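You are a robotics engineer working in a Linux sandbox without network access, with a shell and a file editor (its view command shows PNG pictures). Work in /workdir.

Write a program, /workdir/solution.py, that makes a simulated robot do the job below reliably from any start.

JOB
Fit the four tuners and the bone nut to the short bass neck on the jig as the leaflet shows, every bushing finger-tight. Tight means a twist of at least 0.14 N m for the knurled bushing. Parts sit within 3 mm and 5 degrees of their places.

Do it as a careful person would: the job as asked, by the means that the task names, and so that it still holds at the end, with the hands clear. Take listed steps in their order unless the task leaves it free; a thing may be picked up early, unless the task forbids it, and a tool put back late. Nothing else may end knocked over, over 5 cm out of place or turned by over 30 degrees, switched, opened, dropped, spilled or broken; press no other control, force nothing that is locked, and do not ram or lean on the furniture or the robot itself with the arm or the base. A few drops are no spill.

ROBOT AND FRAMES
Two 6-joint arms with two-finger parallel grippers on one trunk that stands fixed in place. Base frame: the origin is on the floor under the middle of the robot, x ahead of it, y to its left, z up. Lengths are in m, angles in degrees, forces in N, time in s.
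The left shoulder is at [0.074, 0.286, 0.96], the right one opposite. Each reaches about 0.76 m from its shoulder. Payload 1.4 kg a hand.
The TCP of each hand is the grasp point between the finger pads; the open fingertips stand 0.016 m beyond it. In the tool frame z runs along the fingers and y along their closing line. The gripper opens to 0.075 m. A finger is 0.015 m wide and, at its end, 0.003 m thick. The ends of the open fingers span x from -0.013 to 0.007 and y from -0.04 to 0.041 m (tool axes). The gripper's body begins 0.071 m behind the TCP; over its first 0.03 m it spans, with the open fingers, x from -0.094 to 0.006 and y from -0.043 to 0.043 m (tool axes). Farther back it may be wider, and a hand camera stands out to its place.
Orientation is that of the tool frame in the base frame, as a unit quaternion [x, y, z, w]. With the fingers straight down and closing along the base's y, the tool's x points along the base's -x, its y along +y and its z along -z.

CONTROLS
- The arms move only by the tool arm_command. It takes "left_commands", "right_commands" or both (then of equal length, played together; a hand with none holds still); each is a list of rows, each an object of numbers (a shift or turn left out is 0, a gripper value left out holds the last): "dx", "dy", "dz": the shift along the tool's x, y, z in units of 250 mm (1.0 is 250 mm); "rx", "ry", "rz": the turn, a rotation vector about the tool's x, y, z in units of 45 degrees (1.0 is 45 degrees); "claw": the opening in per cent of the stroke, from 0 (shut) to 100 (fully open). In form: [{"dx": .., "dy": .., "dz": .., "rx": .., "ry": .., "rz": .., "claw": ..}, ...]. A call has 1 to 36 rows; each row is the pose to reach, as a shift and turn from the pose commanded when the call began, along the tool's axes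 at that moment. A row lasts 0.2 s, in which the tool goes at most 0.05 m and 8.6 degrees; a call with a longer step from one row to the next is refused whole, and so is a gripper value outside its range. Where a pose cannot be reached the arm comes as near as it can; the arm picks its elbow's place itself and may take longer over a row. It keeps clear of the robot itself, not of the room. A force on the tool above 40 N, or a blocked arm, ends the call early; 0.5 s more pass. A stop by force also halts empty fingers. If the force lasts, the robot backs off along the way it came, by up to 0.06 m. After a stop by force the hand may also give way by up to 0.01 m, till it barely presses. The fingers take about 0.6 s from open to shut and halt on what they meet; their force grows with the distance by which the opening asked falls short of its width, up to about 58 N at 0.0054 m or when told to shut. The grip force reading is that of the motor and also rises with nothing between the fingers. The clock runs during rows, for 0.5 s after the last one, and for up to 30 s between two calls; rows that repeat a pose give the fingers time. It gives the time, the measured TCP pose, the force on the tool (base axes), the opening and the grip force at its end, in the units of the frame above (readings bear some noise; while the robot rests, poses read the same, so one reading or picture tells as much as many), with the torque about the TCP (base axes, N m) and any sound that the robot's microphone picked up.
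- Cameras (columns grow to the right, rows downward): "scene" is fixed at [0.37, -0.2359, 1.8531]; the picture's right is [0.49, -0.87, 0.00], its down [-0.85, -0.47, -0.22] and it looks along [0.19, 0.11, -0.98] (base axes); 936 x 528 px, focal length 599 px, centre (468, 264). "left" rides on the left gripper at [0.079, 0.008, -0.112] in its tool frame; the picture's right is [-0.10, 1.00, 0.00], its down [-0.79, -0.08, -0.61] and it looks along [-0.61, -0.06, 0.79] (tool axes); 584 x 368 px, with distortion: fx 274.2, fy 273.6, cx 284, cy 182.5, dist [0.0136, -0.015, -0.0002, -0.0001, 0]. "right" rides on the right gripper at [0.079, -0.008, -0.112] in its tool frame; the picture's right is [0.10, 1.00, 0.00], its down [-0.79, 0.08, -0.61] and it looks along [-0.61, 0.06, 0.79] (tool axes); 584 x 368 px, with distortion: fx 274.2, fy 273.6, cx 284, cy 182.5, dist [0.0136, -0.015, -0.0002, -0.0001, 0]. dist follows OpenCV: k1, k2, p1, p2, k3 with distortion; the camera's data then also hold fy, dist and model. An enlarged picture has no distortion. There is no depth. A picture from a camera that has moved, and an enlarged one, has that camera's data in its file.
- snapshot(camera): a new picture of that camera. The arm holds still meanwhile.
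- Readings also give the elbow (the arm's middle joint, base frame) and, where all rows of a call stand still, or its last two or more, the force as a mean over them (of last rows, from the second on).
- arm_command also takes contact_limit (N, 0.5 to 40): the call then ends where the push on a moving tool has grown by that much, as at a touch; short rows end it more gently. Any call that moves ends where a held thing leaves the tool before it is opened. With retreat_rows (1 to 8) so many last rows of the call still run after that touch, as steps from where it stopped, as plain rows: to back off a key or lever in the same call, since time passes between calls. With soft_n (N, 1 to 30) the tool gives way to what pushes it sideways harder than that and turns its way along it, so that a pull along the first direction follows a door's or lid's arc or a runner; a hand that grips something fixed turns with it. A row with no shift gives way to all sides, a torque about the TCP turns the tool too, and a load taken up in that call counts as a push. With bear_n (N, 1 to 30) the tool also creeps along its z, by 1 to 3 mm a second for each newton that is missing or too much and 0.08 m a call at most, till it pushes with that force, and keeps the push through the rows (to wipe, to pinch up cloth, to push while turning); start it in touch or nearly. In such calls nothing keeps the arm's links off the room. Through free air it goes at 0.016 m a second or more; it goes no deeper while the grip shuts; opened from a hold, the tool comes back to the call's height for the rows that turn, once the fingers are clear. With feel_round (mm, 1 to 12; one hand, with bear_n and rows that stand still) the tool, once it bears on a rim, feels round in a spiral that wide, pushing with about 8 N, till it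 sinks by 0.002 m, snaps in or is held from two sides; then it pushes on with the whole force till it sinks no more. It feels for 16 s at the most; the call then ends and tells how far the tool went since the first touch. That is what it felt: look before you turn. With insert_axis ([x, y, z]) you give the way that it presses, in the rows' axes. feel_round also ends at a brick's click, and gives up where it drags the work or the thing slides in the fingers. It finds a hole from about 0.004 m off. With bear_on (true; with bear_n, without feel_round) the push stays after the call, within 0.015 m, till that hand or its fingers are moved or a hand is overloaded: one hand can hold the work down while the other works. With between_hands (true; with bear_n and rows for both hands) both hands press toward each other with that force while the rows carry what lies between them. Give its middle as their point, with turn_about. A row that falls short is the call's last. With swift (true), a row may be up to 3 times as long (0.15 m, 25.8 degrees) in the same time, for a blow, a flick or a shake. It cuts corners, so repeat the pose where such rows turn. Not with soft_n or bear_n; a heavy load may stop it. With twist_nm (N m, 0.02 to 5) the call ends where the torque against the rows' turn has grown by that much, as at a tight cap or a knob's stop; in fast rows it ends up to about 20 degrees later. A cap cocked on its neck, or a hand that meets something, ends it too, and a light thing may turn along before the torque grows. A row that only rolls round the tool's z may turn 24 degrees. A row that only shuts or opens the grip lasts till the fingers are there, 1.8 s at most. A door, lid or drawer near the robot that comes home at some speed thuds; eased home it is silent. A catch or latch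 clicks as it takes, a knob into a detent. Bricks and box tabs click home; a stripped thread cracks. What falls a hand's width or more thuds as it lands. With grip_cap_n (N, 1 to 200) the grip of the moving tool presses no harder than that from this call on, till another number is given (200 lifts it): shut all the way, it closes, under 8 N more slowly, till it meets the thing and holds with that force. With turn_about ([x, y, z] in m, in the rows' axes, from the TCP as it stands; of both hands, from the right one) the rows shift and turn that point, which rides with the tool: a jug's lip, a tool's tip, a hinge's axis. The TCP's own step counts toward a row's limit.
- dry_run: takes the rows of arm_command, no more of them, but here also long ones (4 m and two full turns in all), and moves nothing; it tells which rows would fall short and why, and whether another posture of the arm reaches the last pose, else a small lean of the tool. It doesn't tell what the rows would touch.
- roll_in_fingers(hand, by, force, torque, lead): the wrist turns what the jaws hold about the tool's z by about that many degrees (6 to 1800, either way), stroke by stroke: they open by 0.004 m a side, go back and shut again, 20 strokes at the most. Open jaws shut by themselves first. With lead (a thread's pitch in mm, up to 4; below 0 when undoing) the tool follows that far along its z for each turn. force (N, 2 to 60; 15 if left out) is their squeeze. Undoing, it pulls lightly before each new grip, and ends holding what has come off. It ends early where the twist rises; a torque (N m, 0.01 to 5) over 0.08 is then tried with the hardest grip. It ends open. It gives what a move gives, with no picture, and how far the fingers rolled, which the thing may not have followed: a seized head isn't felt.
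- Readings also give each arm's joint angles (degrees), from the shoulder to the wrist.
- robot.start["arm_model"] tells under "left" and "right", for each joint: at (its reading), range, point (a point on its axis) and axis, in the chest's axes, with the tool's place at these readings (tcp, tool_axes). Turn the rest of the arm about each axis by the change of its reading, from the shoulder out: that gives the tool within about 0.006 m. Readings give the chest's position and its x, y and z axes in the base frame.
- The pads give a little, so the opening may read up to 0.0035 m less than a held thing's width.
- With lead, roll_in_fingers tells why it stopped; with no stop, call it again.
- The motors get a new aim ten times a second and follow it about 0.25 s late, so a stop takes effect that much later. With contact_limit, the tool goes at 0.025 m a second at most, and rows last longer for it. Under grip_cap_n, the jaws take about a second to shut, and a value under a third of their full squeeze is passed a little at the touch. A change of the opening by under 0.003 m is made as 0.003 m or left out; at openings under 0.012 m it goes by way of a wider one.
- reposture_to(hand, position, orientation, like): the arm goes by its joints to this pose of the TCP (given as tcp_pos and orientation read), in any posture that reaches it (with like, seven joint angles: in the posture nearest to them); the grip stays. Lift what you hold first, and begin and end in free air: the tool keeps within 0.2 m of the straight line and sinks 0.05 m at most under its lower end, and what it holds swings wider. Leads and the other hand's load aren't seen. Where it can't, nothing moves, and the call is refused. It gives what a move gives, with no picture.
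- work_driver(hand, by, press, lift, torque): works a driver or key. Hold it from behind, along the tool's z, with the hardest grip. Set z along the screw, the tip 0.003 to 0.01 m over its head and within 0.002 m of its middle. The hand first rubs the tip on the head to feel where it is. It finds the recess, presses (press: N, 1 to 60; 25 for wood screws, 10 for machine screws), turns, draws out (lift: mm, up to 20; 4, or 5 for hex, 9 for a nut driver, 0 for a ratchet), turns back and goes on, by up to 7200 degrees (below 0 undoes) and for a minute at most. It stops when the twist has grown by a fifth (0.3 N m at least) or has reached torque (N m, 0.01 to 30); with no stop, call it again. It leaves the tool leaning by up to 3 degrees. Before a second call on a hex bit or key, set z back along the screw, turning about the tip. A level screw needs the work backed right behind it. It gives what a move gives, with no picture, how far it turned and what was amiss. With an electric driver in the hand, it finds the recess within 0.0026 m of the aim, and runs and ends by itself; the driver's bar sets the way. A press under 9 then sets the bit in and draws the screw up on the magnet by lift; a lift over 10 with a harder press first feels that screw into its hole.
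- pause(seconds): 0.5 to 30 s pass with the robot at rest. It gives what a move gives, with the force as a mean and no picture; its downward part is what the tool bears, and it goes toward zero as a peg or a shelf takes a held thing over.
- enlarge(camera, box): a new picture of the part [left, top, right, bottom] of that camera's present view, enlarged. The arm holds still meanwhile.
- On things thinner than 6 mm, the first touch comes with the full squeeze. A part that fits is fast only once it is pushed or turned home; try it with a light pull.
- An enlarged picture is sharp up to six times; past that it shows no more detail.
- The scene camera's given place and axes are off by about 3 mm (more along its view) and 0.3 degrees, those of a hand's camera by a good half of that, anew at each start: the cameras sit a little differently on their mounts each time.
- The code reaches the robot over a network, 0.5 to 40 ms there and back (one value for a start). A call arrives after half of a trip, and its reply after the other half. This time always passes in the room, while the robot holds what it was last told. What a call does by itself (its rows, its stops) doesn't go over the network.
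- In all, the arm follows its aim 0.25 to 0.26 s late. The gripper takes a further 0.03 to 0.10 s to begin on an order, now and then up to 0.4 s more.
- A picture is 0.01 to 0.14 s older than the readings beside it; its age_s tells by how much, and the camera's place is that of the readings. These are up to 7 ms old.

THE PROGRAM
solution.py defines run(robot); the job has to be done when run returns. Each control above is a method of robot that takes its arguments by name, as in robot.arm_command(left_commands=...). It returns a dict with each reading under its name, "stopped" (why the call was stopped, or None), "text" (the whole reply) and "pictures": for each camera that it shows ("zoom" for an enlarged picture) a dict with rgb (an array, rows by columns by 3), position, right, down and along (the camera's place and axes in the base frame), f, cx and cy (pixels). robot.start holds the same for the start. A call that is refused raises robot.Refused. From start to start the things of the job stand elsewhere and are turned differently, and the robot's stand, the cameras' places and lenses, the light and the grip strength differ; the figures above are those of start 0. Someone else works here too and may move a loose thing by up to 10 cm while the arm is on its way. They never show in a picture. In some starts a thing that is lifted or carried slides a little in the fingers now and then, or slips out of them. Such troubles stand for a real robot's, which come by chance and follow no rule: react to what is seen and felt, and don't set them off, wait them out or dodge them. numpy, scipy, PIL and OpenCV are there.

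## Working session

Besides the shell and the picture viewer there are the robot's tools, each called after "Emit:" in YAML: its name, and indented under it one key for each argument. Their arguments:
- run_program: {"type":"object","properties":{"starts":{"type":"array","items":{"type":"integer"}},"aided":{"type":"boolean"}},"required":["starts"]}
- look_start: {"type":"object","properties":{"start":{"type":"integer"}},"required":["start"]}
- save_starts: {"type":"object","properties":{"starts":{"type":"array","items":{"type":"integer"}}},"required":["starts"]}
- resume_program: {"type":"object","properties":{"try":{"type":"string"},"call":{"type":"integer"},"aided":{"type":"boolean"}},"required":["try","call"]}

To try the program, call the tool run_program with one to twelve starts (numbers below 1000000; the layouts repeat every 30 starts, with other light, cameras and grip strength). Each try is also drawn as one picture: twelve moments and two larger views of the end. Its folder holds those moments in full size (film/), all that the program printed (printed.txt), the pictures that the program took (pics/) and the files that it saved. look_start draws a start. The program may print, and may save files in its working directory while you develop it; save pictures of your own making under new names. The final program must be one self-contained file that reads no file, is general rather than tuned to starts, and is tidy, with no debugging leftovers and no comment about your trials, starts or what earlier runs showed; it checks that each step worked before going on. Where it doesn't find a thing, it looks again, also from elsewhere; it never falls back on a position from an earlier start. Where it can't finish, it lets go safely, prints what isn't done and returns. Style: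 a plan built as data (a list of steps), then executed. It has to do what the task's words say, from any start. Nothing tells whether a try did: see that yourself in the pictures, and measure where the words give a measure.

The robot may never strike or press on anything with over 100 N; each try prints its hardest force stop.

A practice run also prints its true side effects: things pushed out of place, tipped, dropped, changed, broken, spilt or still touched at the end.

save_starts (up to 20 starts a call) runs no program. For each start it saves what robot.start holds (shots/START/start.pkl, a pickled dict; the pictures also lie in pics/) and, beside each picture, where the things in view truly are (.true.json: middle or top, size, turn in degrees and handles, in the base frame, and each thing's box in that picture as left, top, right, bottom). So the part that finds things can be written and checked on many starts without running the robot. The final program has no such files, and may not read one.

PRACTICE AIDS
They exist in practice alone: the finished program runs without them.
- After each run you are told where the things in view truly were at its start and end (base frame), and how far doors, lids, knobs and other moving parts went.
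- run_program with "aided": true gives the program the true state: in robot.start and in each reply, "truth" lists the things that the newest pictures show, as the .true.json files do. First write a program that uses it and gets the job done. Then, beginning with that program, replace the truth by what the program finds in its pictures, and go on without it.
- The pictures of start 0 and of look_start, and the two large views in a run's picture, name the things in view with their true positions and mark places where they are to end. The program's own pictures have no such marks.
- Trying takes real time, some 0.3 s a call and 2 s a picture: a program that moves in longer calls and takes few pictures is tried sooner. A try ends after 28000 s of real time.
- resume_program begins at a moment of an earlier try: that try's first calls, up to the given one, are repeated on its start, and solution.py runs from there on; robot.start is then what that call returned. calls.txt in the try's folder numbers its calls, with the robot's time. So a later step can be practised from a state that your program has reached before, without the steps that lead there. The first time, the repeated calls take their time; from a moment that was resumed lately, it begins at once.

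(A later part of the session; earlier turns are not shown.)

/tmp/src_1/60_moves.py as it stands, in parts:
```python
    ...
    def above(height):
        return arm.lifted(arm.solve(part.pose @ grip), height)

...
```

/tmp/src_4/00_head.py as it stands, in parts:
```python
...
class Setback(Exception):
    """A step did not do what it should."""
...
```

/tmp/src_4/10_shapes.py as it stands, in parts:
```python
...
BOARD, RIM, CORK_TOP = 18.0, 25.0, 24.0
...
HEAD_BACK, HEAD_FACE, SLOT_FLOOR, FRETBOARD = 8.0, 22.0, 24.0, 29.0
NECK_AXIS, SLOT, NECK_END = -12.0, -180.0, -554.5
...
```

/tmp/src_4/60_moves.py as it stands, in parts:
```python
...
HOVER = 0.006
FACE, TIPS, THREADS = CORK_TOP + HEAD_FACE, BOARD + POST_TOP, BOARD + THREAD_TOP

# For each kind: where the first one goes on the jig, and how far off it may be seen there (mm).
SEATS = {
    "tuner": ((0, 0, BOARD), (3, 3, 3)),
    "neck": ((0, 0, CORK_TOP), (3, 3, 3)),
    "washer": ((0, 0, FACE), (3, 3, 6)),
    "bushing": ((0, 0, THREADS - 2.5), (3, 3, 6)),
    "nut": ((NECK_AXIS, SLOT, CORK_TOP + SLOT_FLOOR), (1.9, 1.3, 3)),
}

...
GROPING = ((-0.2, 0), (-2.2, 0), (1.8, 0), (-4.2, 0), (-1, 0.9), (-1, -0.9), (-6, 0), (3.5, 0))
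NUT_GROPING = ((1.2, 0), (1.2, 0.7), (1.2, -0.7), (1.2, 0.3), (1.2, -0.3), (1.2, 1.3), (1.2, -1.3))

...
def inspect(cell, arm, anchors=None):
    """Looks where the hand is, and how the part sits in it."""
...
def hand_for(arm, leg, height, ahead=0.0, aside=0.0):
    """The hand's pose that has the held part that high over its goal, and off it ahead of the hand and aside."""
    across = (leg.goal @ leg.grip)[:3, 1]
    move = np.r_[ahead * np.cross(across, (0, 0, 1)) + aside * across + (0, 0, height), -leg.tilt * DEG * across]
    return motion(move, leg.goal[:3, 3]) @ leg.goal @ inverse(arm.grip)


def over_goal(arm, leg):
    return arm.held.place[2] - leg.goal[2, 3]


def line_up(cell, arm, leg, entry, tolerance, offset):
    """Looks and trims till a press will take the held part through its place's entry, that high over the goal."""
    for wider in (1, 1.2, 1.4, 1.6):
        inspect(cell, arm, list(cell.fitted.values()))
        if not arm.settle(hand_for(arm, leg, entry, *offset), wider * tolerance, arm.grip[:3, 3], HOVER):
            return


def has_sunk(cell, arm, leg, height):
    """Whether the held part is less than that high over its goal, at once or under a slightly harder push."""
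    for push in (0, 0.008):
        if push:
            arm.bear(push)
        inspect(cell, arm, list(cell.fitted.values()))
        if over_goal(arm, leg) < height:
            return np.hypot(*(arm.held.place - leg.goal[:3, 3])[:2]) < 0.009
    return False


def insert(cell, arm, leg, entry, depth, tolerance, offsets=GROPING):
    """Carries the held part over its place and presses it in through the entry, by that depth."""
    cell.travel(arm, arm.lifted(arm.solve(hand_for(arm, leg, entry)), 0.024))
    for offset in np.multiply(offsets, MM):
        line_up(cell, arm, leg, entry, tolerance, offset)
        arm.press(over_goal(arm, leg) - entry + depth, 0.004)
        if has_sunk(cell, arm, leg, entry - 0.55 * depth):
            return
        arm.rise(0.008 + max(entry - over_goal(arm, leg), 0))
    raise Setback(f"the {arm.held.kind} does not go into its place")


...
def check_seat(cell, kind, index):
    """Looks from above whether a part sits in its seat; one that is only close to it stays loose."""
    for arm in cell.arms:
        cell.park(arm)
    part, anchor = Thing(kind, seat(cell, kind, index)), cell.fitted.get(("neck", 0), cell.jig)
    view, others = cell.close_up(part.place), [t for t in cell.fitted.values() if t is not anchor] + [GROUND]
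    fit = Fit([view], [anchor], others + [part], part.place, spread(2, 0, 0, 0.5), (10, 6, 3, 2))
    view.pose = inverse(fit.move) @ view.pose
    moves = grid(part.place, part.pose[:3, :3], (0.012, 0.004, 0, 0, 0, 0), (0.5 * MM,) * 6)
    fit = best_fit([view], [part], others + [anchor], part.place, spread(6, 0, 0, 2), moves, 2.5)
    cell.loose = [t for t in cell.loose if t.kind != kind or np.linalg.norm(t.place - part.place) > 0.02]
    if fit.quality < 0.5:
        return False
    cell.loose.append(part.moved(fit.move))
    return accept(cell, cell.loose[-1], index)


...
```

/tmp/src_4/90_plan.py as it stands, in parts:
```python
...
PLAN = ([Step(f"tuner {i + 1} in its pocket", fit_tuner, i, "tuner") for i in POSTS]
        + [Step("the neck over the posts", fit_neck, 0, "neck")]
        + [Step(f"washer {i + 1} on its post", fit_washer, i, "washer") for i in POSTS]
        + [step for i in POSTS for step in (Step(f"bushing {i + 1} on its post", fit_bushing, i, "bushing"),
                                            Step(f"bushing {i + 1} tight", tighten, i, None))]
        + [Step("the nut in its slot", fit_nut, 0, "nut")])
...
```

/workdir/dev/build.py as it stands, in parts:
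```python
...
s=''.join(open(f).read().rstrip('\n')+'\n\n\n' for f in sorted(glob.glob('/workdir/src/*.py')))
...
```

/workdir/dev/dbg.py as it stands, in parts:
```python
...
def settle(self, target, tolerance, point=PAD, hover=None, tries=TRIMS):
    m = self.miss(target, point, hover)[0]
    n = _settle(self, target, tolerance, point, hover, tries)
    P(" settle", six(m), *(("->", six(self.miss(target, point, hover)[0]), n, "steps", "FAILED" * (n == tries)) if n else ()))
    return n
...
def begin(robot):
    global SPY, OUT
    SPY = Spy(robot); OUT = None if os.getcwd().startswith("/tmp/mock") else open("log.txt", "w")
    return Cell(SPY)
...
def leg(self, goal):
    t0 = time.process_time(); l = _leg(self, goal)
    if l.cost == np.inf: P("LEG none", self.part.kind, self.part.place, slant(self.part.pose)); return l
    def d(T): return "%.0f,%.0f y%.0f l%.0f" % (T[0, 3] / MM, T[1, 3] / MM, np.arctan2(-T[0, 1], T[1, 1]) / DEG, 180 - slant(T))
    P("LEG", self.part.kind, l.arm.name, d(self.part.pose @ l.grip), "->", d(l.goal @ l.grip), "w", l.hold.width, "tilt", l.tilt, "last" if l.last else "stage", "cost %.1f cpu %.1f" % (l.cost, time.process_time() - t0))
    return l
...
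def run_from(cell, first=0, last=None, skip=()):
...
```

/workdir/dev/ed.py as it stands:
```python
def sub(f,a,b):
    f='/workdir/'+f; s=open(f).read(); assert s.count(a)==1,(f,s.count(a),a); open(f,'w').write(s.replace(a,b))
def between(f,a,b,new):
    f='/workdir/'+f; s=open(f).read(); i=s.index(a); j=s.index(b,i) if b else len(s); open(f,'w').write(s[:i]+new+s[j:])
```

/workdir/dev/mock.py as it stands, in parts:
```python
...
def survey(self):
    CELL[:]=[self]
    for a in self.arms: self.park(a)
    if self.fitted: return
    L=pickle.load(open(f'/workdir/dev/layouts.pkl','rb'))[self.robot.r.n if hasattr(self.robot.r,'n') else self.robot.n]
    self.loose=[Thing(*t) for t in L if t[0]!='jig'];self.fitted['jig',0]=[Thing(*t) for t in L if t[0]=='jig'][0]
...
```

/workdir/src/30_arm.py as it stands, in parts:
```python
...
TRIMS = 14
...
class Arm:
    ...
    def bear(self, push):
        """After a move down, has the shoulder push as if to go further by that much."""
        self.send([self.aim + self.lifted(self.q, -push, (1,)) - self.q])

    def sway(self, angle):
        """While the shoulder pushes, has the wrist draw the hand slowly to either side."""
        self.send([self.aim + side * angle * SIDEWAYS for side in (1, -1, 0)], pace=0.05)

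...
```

```bash
cd /workdir; ls runs/043_start17; for d in runs/042* runs/035*; do echo $d; awk '/STEP the nut/{f=1} f' $d/log.txt | grep -E "LEG|refit nut|accept nut|PRINT" | grep -B1 -E "accept nut|LEG" | grep -v "^--" | cut -c1-150; done
```

```text
calls.txt
film
film.png
log.pkl
log.txt
pics
printed.txt
sends.pkl
solution.py
runs/042_start135
[466 684s] LEG nut right 557,-112 y68 l16 -> 441,40 y-0 l16 w 4.8 tilt 0 stage cost 4.2 cpu 0.2
[476 703s]  refit nut [-0.   0.3  0.1  0.1 -0.1 -0. ] q 0.73 n 34 at [-268.1 -372.3   19.9]
[482 713s] LEG nut left 436,41 y0 l40 -> 690,236 y0 l40 w 4.8 tilt 0.0 last cost 0.8 cpu 0.1
[500 746s]  refit nut [ 0. -0. -0.  0. -0. -0.] q 0.68 n 29 at [  -9.5 -180.    50.1]
[505 757s]  accept nut [ 5.3  0.1  0.   0.  -0.   0.3] False
[505 757s] PRINT the nut in its slot: the nut does not sit in its place
[506 757s]  accept nut [ 5.3  0.1  0.   0.  -0.   0.3] False
[515 757s] LEG nut left 695,236 y0 l44 -> 690,236 y0 l44 w 4.8 tilt 0.0 last cost 0.9 cpu 0.1
[596 854s]  refit nut [-0.   0.   0.1  0.   0.  -0. ] q 0.66 n 24 at [ -12.8 -179.5   47.4]
[601 865s]  accept nut [-0.3  0.3  0.  -0.  -0.   0.3] True
runs/042_start17
[447 664s] LEG nut right 522,-83 y44 l36 -> 443,150 y-0 l36 w 4.8 tilt 0 stage cost 4.7 cpu 0.2
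[458 684s]  refit nut [0. 0. 0. 0. 0. 0.] q 0.17 n 31 at [-267.1 -216.7   18.2]
[465 694s] LEG nut left 441,150 y0 l44 -> 695,191 y-0 l44 w 4.8 tilt 0.0 last cost 0.9 cpu 0.1
[547 788s]  refit nut [0. 0. 0. 0. 0. 0.] q 0.26 n 27 at [-266.2 -219.5   18.2]
[555 804s]  accept nut [-3.6 -2.7 -0.   0.   0.   0. ] False
[564 804s] LEG nut left 691,188 y0 l44 -> 695,191 y-0 l44 w 4.8 tilt 0.0 last cost 0.9 cpu 0.1
[571 819s] PRINT the nut in its slot: the fingers missed the nut
[577 831s]  accept nut [-3.6 -3.  -0.  -0.  -0.   0.9] False
[586 831s] LEG nut left 688,188 y1 l64 -> 692,191 y-0 l64 w 4.8 tilt 0.0 last cost 2.6 cpu 0.1
[595 849s] PRINT the nut in its slot: the fingers missed the nut
[601 861s]  accept nut [-3.6 -2.7 -0.   0.   0.   0.1] False
[610 861s] LEG nut left 692,188 y0 l40 -> 695,191 y-0 l40 w 4.8 tilt 0.0 last cost 6.6 cpu 0.1
[619 880s] PRINT the nut in its slot: the fingers missed the nut
[625 892s]  accept nut [-3.6 -2.7 -0.   0.   0.   0. ] False
[634 892s] LEG nut left 688,188 y0 l64 -> 692,191 y-0 l64 w 4.8 tilt 0.0 last cost 8.9 cpu 0.1
[641 908s] PRINT the nut in its slot: the fingers missed the nut
[647 919s]  accept nut [-3.6 -2.7 -0.   0.   0.   0. ] False
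[656 919s] LEG nut left 692,188 y-0 l40 -> 695,191 y-0 l40 w 4.8 tilt 0.0 last cost 13.0 cpu 0.1
runs/042_start18
[506 777s] LEG nut right 676,-330 y39 l52 -> 439,30 y-0 l52 w 4.8 tilt 0 stage cost 5.0 cpu 0.2
[517 798s]  refit nut [-0.  -0.   0.2 -0.   0.   0. ] q 0.62 n 21 at [-266.7 -277.9   17.1]
[524 808s] LEG nut left 440,31 y-0 l48 -> 692,129 y-0 l48 w 4.8 tilt 0.0 last cost 1.0 cpu 0.1
[541 842s]  refit nut [ 0.  -0.1  0.1 -0.1 -0.  -0. ] q 0.73 n 23 at [ -10.3 -179.3   47.9]
[546 853s]  accept nut [ 4.7  0.3  0.  -0.   0.  -0.5] False
[546 853s] PRINT the nut in its slot: the nut does not sit in its place
[547 853s]  accept nut [ 4.6  0.3  0.  -0.   0.  -0.5] False
[556 853s] LEG nut left 697,130 y-1 l48 -> 692,129 y-0 l48 w 4.8 tilt 0.0 last cost 1.0 cpu 0.1
[574 881s]  refit nut [ 0.   0.1 -0.   0.  -0.1  0. ] q 0.78 n 23 at [ -10.7 -179.8   48.4]
[579 892s]  accept nut [ 1.4  0.6  0.  -0.   0.  -0.1] True
runs/042_start19
runs/042_start32
[565 824s] LEG nut right 591,-56 y0 l36 -> 394,-158 y90 l36 w 38.0 tilt 0 stage cost 7.1 cpu 0.7
[576 846s]  refit nut [ 0.1 -0.  -0.2  0.1 -0.1 -0. ] q 0.49 n 58 at [-262.1 -503.3   17.5]
[583 857s] LEG nut left 392,-149 y0 l32 -> 643,176 y-0 l32 w 4.8 tilt 0.0 last cost 0.6 cpu 0.1
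[609 899s]  refit nut [-0.   0.   0.   0.1  0.  -0. ] q 0.66 n 30 at [ -10.9 -179.8   48.7]
[614 910s]  accept nut [-1.  -0.2 -0.   0.   0.   0. ] True
runs/042_start44
runs/042_start46
[431 600s] LEG nut left 393,-139 y8 l28 -> 601,285 y0 l28 w 4.8 tilt 0.0 last cost 0.6 cpu 0.1
[452 632s]  refit nut [-0.  0. -0.  0.  0.  0.] q 0.54 n 30 at [ -11.8 -180.4   49. ]
[457 641s]  accept nut [ 0.4 -0.4  0.  -0.  -0.  -0.3] True
runs/042_start75
[395 588s] LEG nut right 561,-112 y69 l16 -> 440,0 y-0 l16 w 4.8 tilt 0 stage cost 4.1 cpu 0.2
[408 611s]  refit nut [ 0.1  0.3  0.5  0.1  0.1 -0. ] q 0.74 n 33 at [-268.6 -412.7   24.2]
[414 620s] LEG nut left 437,0 y0 l40 -> 690,237 y0 l40 w 4.8 tilt 0.0 last cost 0.8 cpu 0.1
[434 655s]  refit nut [-0.  0.  0.  0.  0. -0.] q 0.77 n 26 at [ -13.8 -179.6   47.7]
[439 666s]  accept nut [-3.   0.1 -0.  -0.   0.   0.4] False
[439 666s] PRINT the nut in its slot: the nut does not sit in its place
[440 666s]  accept nut [-3.   0.1 -0.  -0.   0.   0.4] False
[449 666s] LEG nut left 687,237 y1 l40 -> 690,237 y0 l40 w 4.8 tilt 0.0 last cost 0.8 cpu 0.1
[515 743s]  refit nut [ 0. -0.  0.  0.  0. -0.] q 0.74 n 19 at [ -11.3 -180.2   47.4]
[520 754s]  accept nut [-0.1  0.  -0.  -0.   0.   0.5] True
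runs/042_start76
[503 770s] LEG nut left 387,-126 y9 l28 -> 593,289 y-0 l28 w 4.8 tilt 0.0 last cost 0.6 cpu 0.1
[533 814s]  refit nut [ 0.   0.   0.1 -0.  -0.1 -0. ] q 0.79 n 25 at [ -12.  -179.3   48.9]
[538 824s]  accept nut [ 1.8  0.1  0.  -0.   0.   0.6] True
runs/042_start97
[505 706s] LEG nut left 425,61 y-111 l20 -> 601,191 y0 l20 w 4.8 tilt 0.0 last cost 0.7 cpu 0.1
[556 767s]  refit nut [-0.   0.1 -0.1  0.1 -0.   0. ] q 0.67 n 27 at [ -11.5 -179.4   47.6]
[561 777s]  accept nut [ 4.   0.3  0.   0.  -0.   0.6] False
[561 777s] PRINT the nut in its slot: the nut does not sit in its place
[562 777s]  accept nut [ 4.   0.3  0.   0.  -0.   0.6] False
[571 777s] LEG nut left 605,192 y1 l20 -> 601,191 y0 l20 w 4.8 tilt 0.0 last cost 0.4 cpu 0.1
[607 827s]  refit nut [-0.1 -0.1 -0.2 -0.  -0.  -0. ] q 0.64 n 32 at [ -13.2 -180.2   47.9]
[612 837s]  accept nut [-1.7  0.2 -0.   0.  -0.   0.8] True
runs/035_start15
runs/035_start16
[691 1772s] LEG nut left 383,-131 y8 l24 -> 592,289 y-0 l24 w 4.8 tilt 0.0 last cost 0.5 cpu 0.1
[711 1800s]  refit nut [-0.   0.1 -0.   0.1 -0.  -0. ] q 0.69 n 25 at [ -12.5 -180.2   47.7]
[716 1810s]  accept nut [-1.1 -0.3 -0.   0.  -0.  -0.3] True
runs/035_start2
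runs/035_start3
[651 1713s] LEG nut right 539,-239 y-23 l4 -> 349,-80 y-0 l4 w 4.8 tilt 0 stage cost 3.5 cpu 0.3
[674 1750s]  refit nut [-0.1  0.3 -0.2  0.1 -0.1 -0. ] q 0.84 n 33 at [-265.  -485.    24.3]
[680 1759s] LEG nut left 345,-79 y0 l20 -> 600,229 y0 l20 w 4.8 tilt 0.0 last cost 0.4 cpu 0.1
[717 1811s]  refit nut [-0. -0. -0. -0. -0.  0.] q 0.56 n 35 at [ -11.3 -180.3   49.8]
[722 1821s]  accept nut [-1.1  0.1 -0.   0.   0.  -0. ] True
runs/035_start5
[830 2184s] LEG nut right 425,-294 y58 l0 -> 397,-160 y-0 l0 w 4.8 tilt 0 stage cost 3.9 cpu 0.3
[844 2210s]  refit nut [ 0.  -0.1 -0.1  0.1 -0.  -0. ] q 0.61 n 31 at [-262.8 -571.2   21. ]
[850 2220s] LEG nut left 388,-160 y1 l44 -> 642,233 y-0 l44 w 4.8 tilt 0.0 last cost 0.9 cpu 0.1
[870 2254s]  refit nut [-0.   0.1 -0.1  0.  -0.   0. ] q 0.69 n 23 at [ -11.  -178.8   49.1]
[875 2264s]  accept nut [-0.6 -0.2 -0.   0.  -0.  -0.2] True
runs/035_start9
[1039 2321s] LEG nut right 527,-113 y77 l16 -> 447,50 y-0 l16 w 4.8 tilt 0 stage cost 4.6 cpu 0.4
[1055 2354s]  refit nut [-0.1  0.4 -0.2  0.1 -0.  -0. ] q 0.61 n 33 at [-266.2 -207.1   20.3]
[1061 2364s] LEG nut left 442,49 y0 l52 -> 694,79 y0 l52 w 4.8 tilt 0.0 last cost 1.0 cpu 0.2
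[1117 2436s]  refit nut [ 0.  -0.   0.1 -0.  -0.   0. ] q 0.82 n 20 at [ -11.  -179.2   47.8]
[1122 2447s]  accept nut [-1.3  0.1 -0.  -0.  -0.  -0.6] True
```

```bash
cd /workdir; for d in runs/042* runs/035*; do echo -n "$d: "; grep -c "14 steps FAILED" $d/log.txt; done; grep -h "14 steps FAILED" runs/042_start{135,17,18,32,44,46,75,76,97}/log.txt runs/035*/log.txt | cut -c1-150 | head -30; grep -h ABOVE runs/04*/log.txt runs/035*/log.txt | awk '{print $4,$5,$7}' | sort | uniq -c | awk '{printf "%s:%s:%s x%s; ", $2,$3,$4,$1}'
```

```text
runs/042_start135: 1
runs/042_start17: 0
runs/042_start18: 0
runs/042_start19: 24
runs/042_start32: 0
runs/042_start44: 0
runs/042_start46: 0
runs/042_start75: 0
runs/042_start76: 0
runs/042_start97: 0
runs/035_start15: 0
runs/035_start16: 0
runs/035_start2: 1
runs/035_start3: 0
runs/035_start5: 0
runs/035_start9: 0
[188 277s]  settle [ 0.5  2.5 -6.6 -0.1  0.5  0. ] -> [-1.2  1.9 -3.2  0.9  0.6  0.1] 14 steps FAILED
[97 138s]  settle [  6.   -2.  -19.8  -0.3  -1.4  -1.3] -> [ -3.7  -0.5 -12.7  -0.    0.    0.2] 14 steps FAILED
bushing:False:0.15 x2; bushing:False:0.16 x3; bushing:False:0.17 x1; bushing:False:0.18 x1; bushing:False:0.19 x4; bushing:False:0.20 x5; bushing:False:0.21 x2; bushing:False:0.22 x2; bushing:False:0.23 x3; bushing:False:0.24 x3; bushing:False:0.25 x3; bushing:False:0.26 x3; bushing:False:0.27 x1; bushing:False:0.28 x4; bushing:False:0.29 x3; bushing:False:0.31 x1; bushing:True:0.60 x1; bushing:True:0.61 x1; bushing:True:0.62 x1; bushing:True:0.63 x3; bushing:True:0.65 x1; bushing:True:0.66 x4; bushing:True:0.67 x2; bushing:True:0.69 x3; bushing:True:0.70 x1; bushing:True:0.71 x1; bushing:True:0.72 x3; bushing:True:0.73 x1; bushing:True:0.74 x2; bushing:True:0.79 x1; bushing:True:0.81 x2; bushing:True:0.82 x2;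 bushing:True:0.84 x1; bushing:True:0.85 x2; neck:False:0.31 x1; neck:False:0.32 x2; neck:False:0.34 x2; neck:True:0.58 x1; neck:True:0.73 x1; neck:True:0.74 x1; neck:True:0.80 x1; neck:True:0.83 x1; neck:True:0.86 x1; neck:True:0.87 x1; neck:True:0.88 x1; neck:True:0.90 x2; neck:True:0.91 x1; neck:True:0.93 x2; neck:True:0.94 x1; nut:False:0.33 x1; nut:False:0.41 x2; nut:False:0.42 x1; nut:False:0.44 x1; nut:False:0.45 x1; nut:False:0.47 x1; nut:False:0.50 x1; nut:False:0.51 x2; nut:False:0.52 x2; nut:False:0.57 x1; nut:False:0.87 x5; nut:False:0.93 x2; nut:False:0.95 x1; nut:False:0.96 x1; nut:True:0.83 x1; nut:True:0.85 x1; nut:True:0.89 x1; nut:True:0.90 x1; nut:True:0.91 x1; nut:True:0.92 x1; nut:True:0.94 x1; nut:True:0.95 x2; nut:True:0.96 x2; tuner:False:0.17 x1; tuner:False:0.22 x2; tuner:False:0.27 x1; tuner:False:0.28 x1; tuner:False:0.32 x1; tuner:False:0.37 x5; tuner:True:0.36 x1; tuner:True:0.62 x2; tuner:True:0.66 x2; tuner:True:0.67 x1; tuner:True:0.68 x1; tuner:True:0.69 x1; tuner:True:0.70 x4; tuner:True:0.71 x3; tuner:True:0.72 x4; tuner:True:0.73 x2; tuner:True:0.74 x4; tuner:True:0.75 x1; tuner:True:0.76 x1; tuner:True:0.77 x4; tuner:True:0.79 x1; tuner:True:0.81 x1; tuner:True:0.82 x1; tuner:True:0.84 x1; tuner:True:0.85 x1; washer:False:0.09 x1; washer:False:0.11 x1; washer:False:0.13 x1; washer:False:0.14 x3; washer:False:0.15 x2; washer:False:0.16 x3; washer:False:0.17 x3; washer:False:0.18 x1; washer:False:0.19 x6; washer:False:0.20 x3; washer:False:0.21 x2; washer:False:0.22 x1; washer:False:0.23 x4; washer:False:0.24 x2; washer:False:0.25 x3; washer:False:0.26 x1; washer:False:0.28 x1; washer:False:0.30 x1; washer:True:0.51 x1; washer:True:0.78 x1; washer:True:0.85 x1; washer:True:0.87 x1; washer:True:0.88 x3; washer:True:0.89 x3; washer:True:0.90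 x3; washer:True:0.91 x4; washer:True:0.92 x4; washer:True:0.93 x4; washer:True:0.94 x2; washer:True:0.95 x3; washer:True:0.96 x1; washer:True:0.97 x1; 
```

```bash
cd /workdir; cp -r src /tmp/src_5; cat > /tmp/ed1.py <<'EOF'
import sys; sys.path.insert(0, "/workdir/dev")
from ed import sub, between
f = "src/60_moves.py"
sub(f, '''# For each kind: where the first one goes on the jig, and how far off it may be seen there (mm).
SEATS = {
    "tuner": ((0, 0, BOARD), (3, 3, 3)),
    "neck": ((0, 0, CORK_TOP), (3, 3, 3)),
    "washer": ((0, 0, FACE), (3, 3, 6)),
    "bushing": ((0, 0, THREADS - 2.5), (3, 3, 6)),
    "nut": ((NECK_AXIS, SLOT, CORK_TOP + SLOT_FLOOR), (1.9, 1.3, 3)),
}''', '''# For each kind: where the first one goes on the jig, how far off it may be seen there (both in mm),
# and what share of its edges has to show from above.
SEATS = {
    "tuner": ((0, 0, BOARD), (3, 3, 3), 0.5),
    "neck": ((0, 0, CORK_TOP), (3, 3, 3), 0.47),
    "washer": ((0, 0, FACE), (3, 3, 6), 0.45),
    "bushing": ((0, 0, THREADS - 2.5), (3, 3, 6), 0.45),
    "nut": ((NECK_AXIS, SLOT, CORK_TOP + SLOT_FLOOR), (1.9, 1.3, 3), 0.7),
}''')
sub(f, "NUT_GROPING = ((1.2, 0), (1.2, 0.7), (1.2, -0.7), (1.2, 0.3), (1.2, -0.3), (1.2, 1.3), (1.2, -1.3))",
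 "NUT_GROPING = ((0.3, 0), (0.3, 0.5), (0.3, -0.5), (0.3, 0), (0.3, 1), (0.3, -1))")
sub(f, "    if fit.quality < 0.5:\n        return False", "    if fit.quality < SEATS[kind][2]:\n        return False")
between(f, "def line_up(", "def insert(", '''def line_up(cell, arm, leg, entry, tolerance, offset):
    """Looks and trims till a press will take the held part through its place's entry, that high over the goal."""
    steps = []
    for wider in (1, 1.2, 1.4, 1.6):
        inspect(cell, arm, list(cell.fitted.values()))
        steps.append(arm.settle(hand_for(arm, leg, entry, *offset), wider * tolerance, arm.grip[:3, 3], HOVER))
        if steps.count(TRIMS) > 1:
            raise Setback(f"something keeps the {arm.held.kind} from its place")
        if not steps[-1]:
            return


def has_sunk(cell, arm, leg, height):
    """Whether the held part is less than that high over its goal: at once, or else swayed or pushed harder."""
    for coaxed in (False, True):
        if coaxed and arm.held.kind == "nut":
            arm.sway(3)
        elif coaxed:
            arm.bear(0.008)
        inspect(cell, arm, list(cell.fitted.values()))
        if over_goal(arm, leg) < height:
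            return np.hypot(*(arm.held.place - leg.goal[:3, 3])[:2]) < 0.009
    return False


''')
EOF
python /tmp/ed1.py; sed -n '/^def line_up/,/^def let_go/p' src/60_moves.py; cat dev/ed.py; cat dev/build.py
cat > dev/e16.py <<'EOF'
def run(robot):
    cell = begin(robot)
    which = int(abs(robot.start["right_tcp_pos"][0] + robot.start["left_tcp_pos"][1]) * 1e4) % 4
    PLAN[:] = [s for s in PLAN if s.action is not tighten or s.index == which]
    run_from(cell)
EOF
python dev/build.py dev/dbg.py dev/e16.py; time python dev/mock.py 9 | tail -30 | cut -c1-170
```

```text
def line_up(cell, arm, leg, entry, tolerance, offset):
    """Looks and trims till a press will take the held part through its place's entry, that high over the goal."""
    steps = []
    for wider in (1, 1.2, 1.4, 1.6):
        inspect(cell, arm, list(cell.fitted.values()))
        steps.append(arm.settle(hand_for(arm, leg, entry, *offset), wider * tolerance, arm.grip[:3, 3], HOVER))
        if steps.count(TRIMS) > 1:
            raise Setback(f"something keeps the {arm.held.kind} from its place")
        if not steps[-1]:
            return


def has_sunk(cell, arm, leg, height):
    """Whether the held part is less than that high over its goal: at once, or else swayed or pushed harder."""
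    for coaxed in (False, True):
        if coaxed and arm.held.kind == "nut":
            arm.sway(3)
        elif coaxed:
            arm.bear(0.008)
        inspect(cell, arm, list(cell.fitted.values()))
        if over_goal(arm, leg) < height:
            return np.hypot(*(arm.held.place - leg.goal[:3, 3])[:2]) < 0.009
    return False


def insert(cell, arm, leg, entry, depth, tolerance, offsets=GROPING):
    """Carries the held part over its place and presses it in through the entry, by that depth."""
    cell.travel(arm, arm.lifted(arm.solve(hand_for(arm, leg, entry)), 0.024))
    for offset in np.multiply(offsets, MM):
        line_up(cell, arm, leg, entry, tolerance, offset)
        arm.press(over_goal(arm, leg) - entry + depth, 0.004)
        if has_sunk(cell, arm, leg, entry - 0.55 * depth):
            return
        arm.rise(0.008 + max(entry - over_goal(arm, leg), 0))
    raise Setback(f"the {arm.held.kind} does not go into its place")


def let_go(arm, width):
def sub(f,a,b):
    f='/workdir/'+f; s=open(f).read(); assert s.count(a)==1,(f,s.count(a),a); open(f,'w').write(s.replace(a,b))
def between(f,a,b,new):
    f='/workdir/'+f; s=open(f).read(); i=s.index(a); j=s.index(b,i) if b else len(s); open(f,'w').write(s[:i]+new+s[j:])
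import glob,sys
s=''.join(open(f).read().rstrip('\n')+'\n\n\n' for f in sorted(glob.glob('/workdir/src/*.py')))
for extra in sys.argv[1:]: s+=open(extra).read()+'\n\n'
open('/workdir/solution.py','w').write(s.rstrip('\n')+'\n')
compile(s,'solution.py','exec');print('built',s.count('\n'),'lines')
built 2170 lines
[294 698s] STROKE f20 long w 20.0 start [-0.  0. -0.] 0 trim [-1.  -1.9 -1. ] end [0.9 2.  1.6] h 0.8 twist -0.02
[296 705s] STROKE f20 long w 20.0 start [-0.  0. -0.] 0 trim [-1.  -1.9 -1. ] end [0.9 2.  1.6] h 0.7 twist -0.02
[298 712s] STROKE f20 long w 20.0 start [-0.  0. -0.] 0 trim [-1.  -1.9 -1. ] end [0.9 2.  1.6] h 0.5 twist -0.02
[300 719s] STROKE f20 long w 20.0 start [-0.  0. -0.] 0 trim [-1.  -1.9 -1. ] end [0.9 2.  1.6] h 0.3 twist -0.02
[302 725s] STROKE f200 short w 20.0 start [-0.  0. -0.] 0 trim [-1.  -1.9 -1. ] end [0.9 1.9 1.2] h 0.2 twist -0.02
[304 731s] STROKE f20 long w 20.0 start [-0.  0. -0.] 0 trim [-1.  -1.9 -1. ] end [0.9 2.  1.6] h 0.2 twist -0.02
[306 737s] STROKE f200 short w 20.0 start [-0.  0. -0.] 0 trim [-1.  -1.9 -1. ] end [0.9 1.9 1.2] h 0.0 twist -0.02
[308 742s] STROKE f200 short w 20.0 start [-0.  0. -0.] 0 trim [-1.  -1.9 -1. ] end [0.9 1.9 1.2] h 0.0 twist -0.02
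[309 743s]  fingers 34.0 -> 34.0  0 N
[310 744s] STEP the nut in its slot
[310 744s] LEG nut right 524,-106 y77 l12 -> 448,50 y-0 l12 w 4.8 tilt 0 stage cost 4.5 cpu 0.3
[312 757s]  settle [-1.1  2.2 -0.6  0.1  0.1  0.3]
[314 760s]  settle [-1.1  2.2 -3.9  0.1  0.2  0.3] -> [-0.   0.1  0.  -0.5 -0.2  0. ] 1 steps 
[315 762s]  fingers 0.0 -> 4.8  0 N
[318 768s]  settle [ 6.1  4.6 -6.1  1.  -1.4 -0.1] -> [ 0.1  0.1 -0.3  0.1 -0.  -0.1] 1 steps 
[319 770s]  press [ -4.7  -4.4 -17.3  -1.3   1.5  -0. ] of 15.3 F [0.7, -0.5, 0.3] part [447.7  49.   -2. ]
[321 772s]  fingers 20.8 -> 20.8  0 N
[323 775s] LEG nut left 441,49 y0 l52 -> 695,78 y0 l52 w 4.8 tilt 0.0 last cost 1.0 cpu 0.1
[325 788s]  settle [-1.  -0.8 -0.7  0.1  0.  -0. ]
[327 791s]  settle [-1.  -0.8 -3.8  0.1 -0.  -0. ] -> [-0.1 -0.1  0.   0.2 -0.3  0.2] 1 steps 
[328 793s]  fingers 0.0 -> 4.8  0 N
[331 798s]  settle [  5.7   0.8 -18.9  -0.5  -1.3   0.2] -> [ 0.5 -0.3  0.1 -0.8  0.2 -0.1] 1 steps 
[331 798s]  settle [ 0.5 -0.3  0.1 -0.8  0.2 -0.1]
[332 800s]  press [ -3.    1.4 -14.8   0.5   1.2   0. ] of 10.9 F [0.7, 0.0, 0.0] part [699.2  79.5  44. ]
[334 802s]  fingers 18.0 -> 18.0  0 N
[335 803s]  accept nut [0. 0. 0. 0. 0. 0.] True
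[335 803s] ABOVE nut True q 1.00 n 1
[337 806s]  fingers 30.0 -> 30.0  0 N
[340 815s] LEFT []
mock 9 sim 816 s, cpu 68 s
real	1m9.170s
user	1m8.320s
sys	0m0.375s
```

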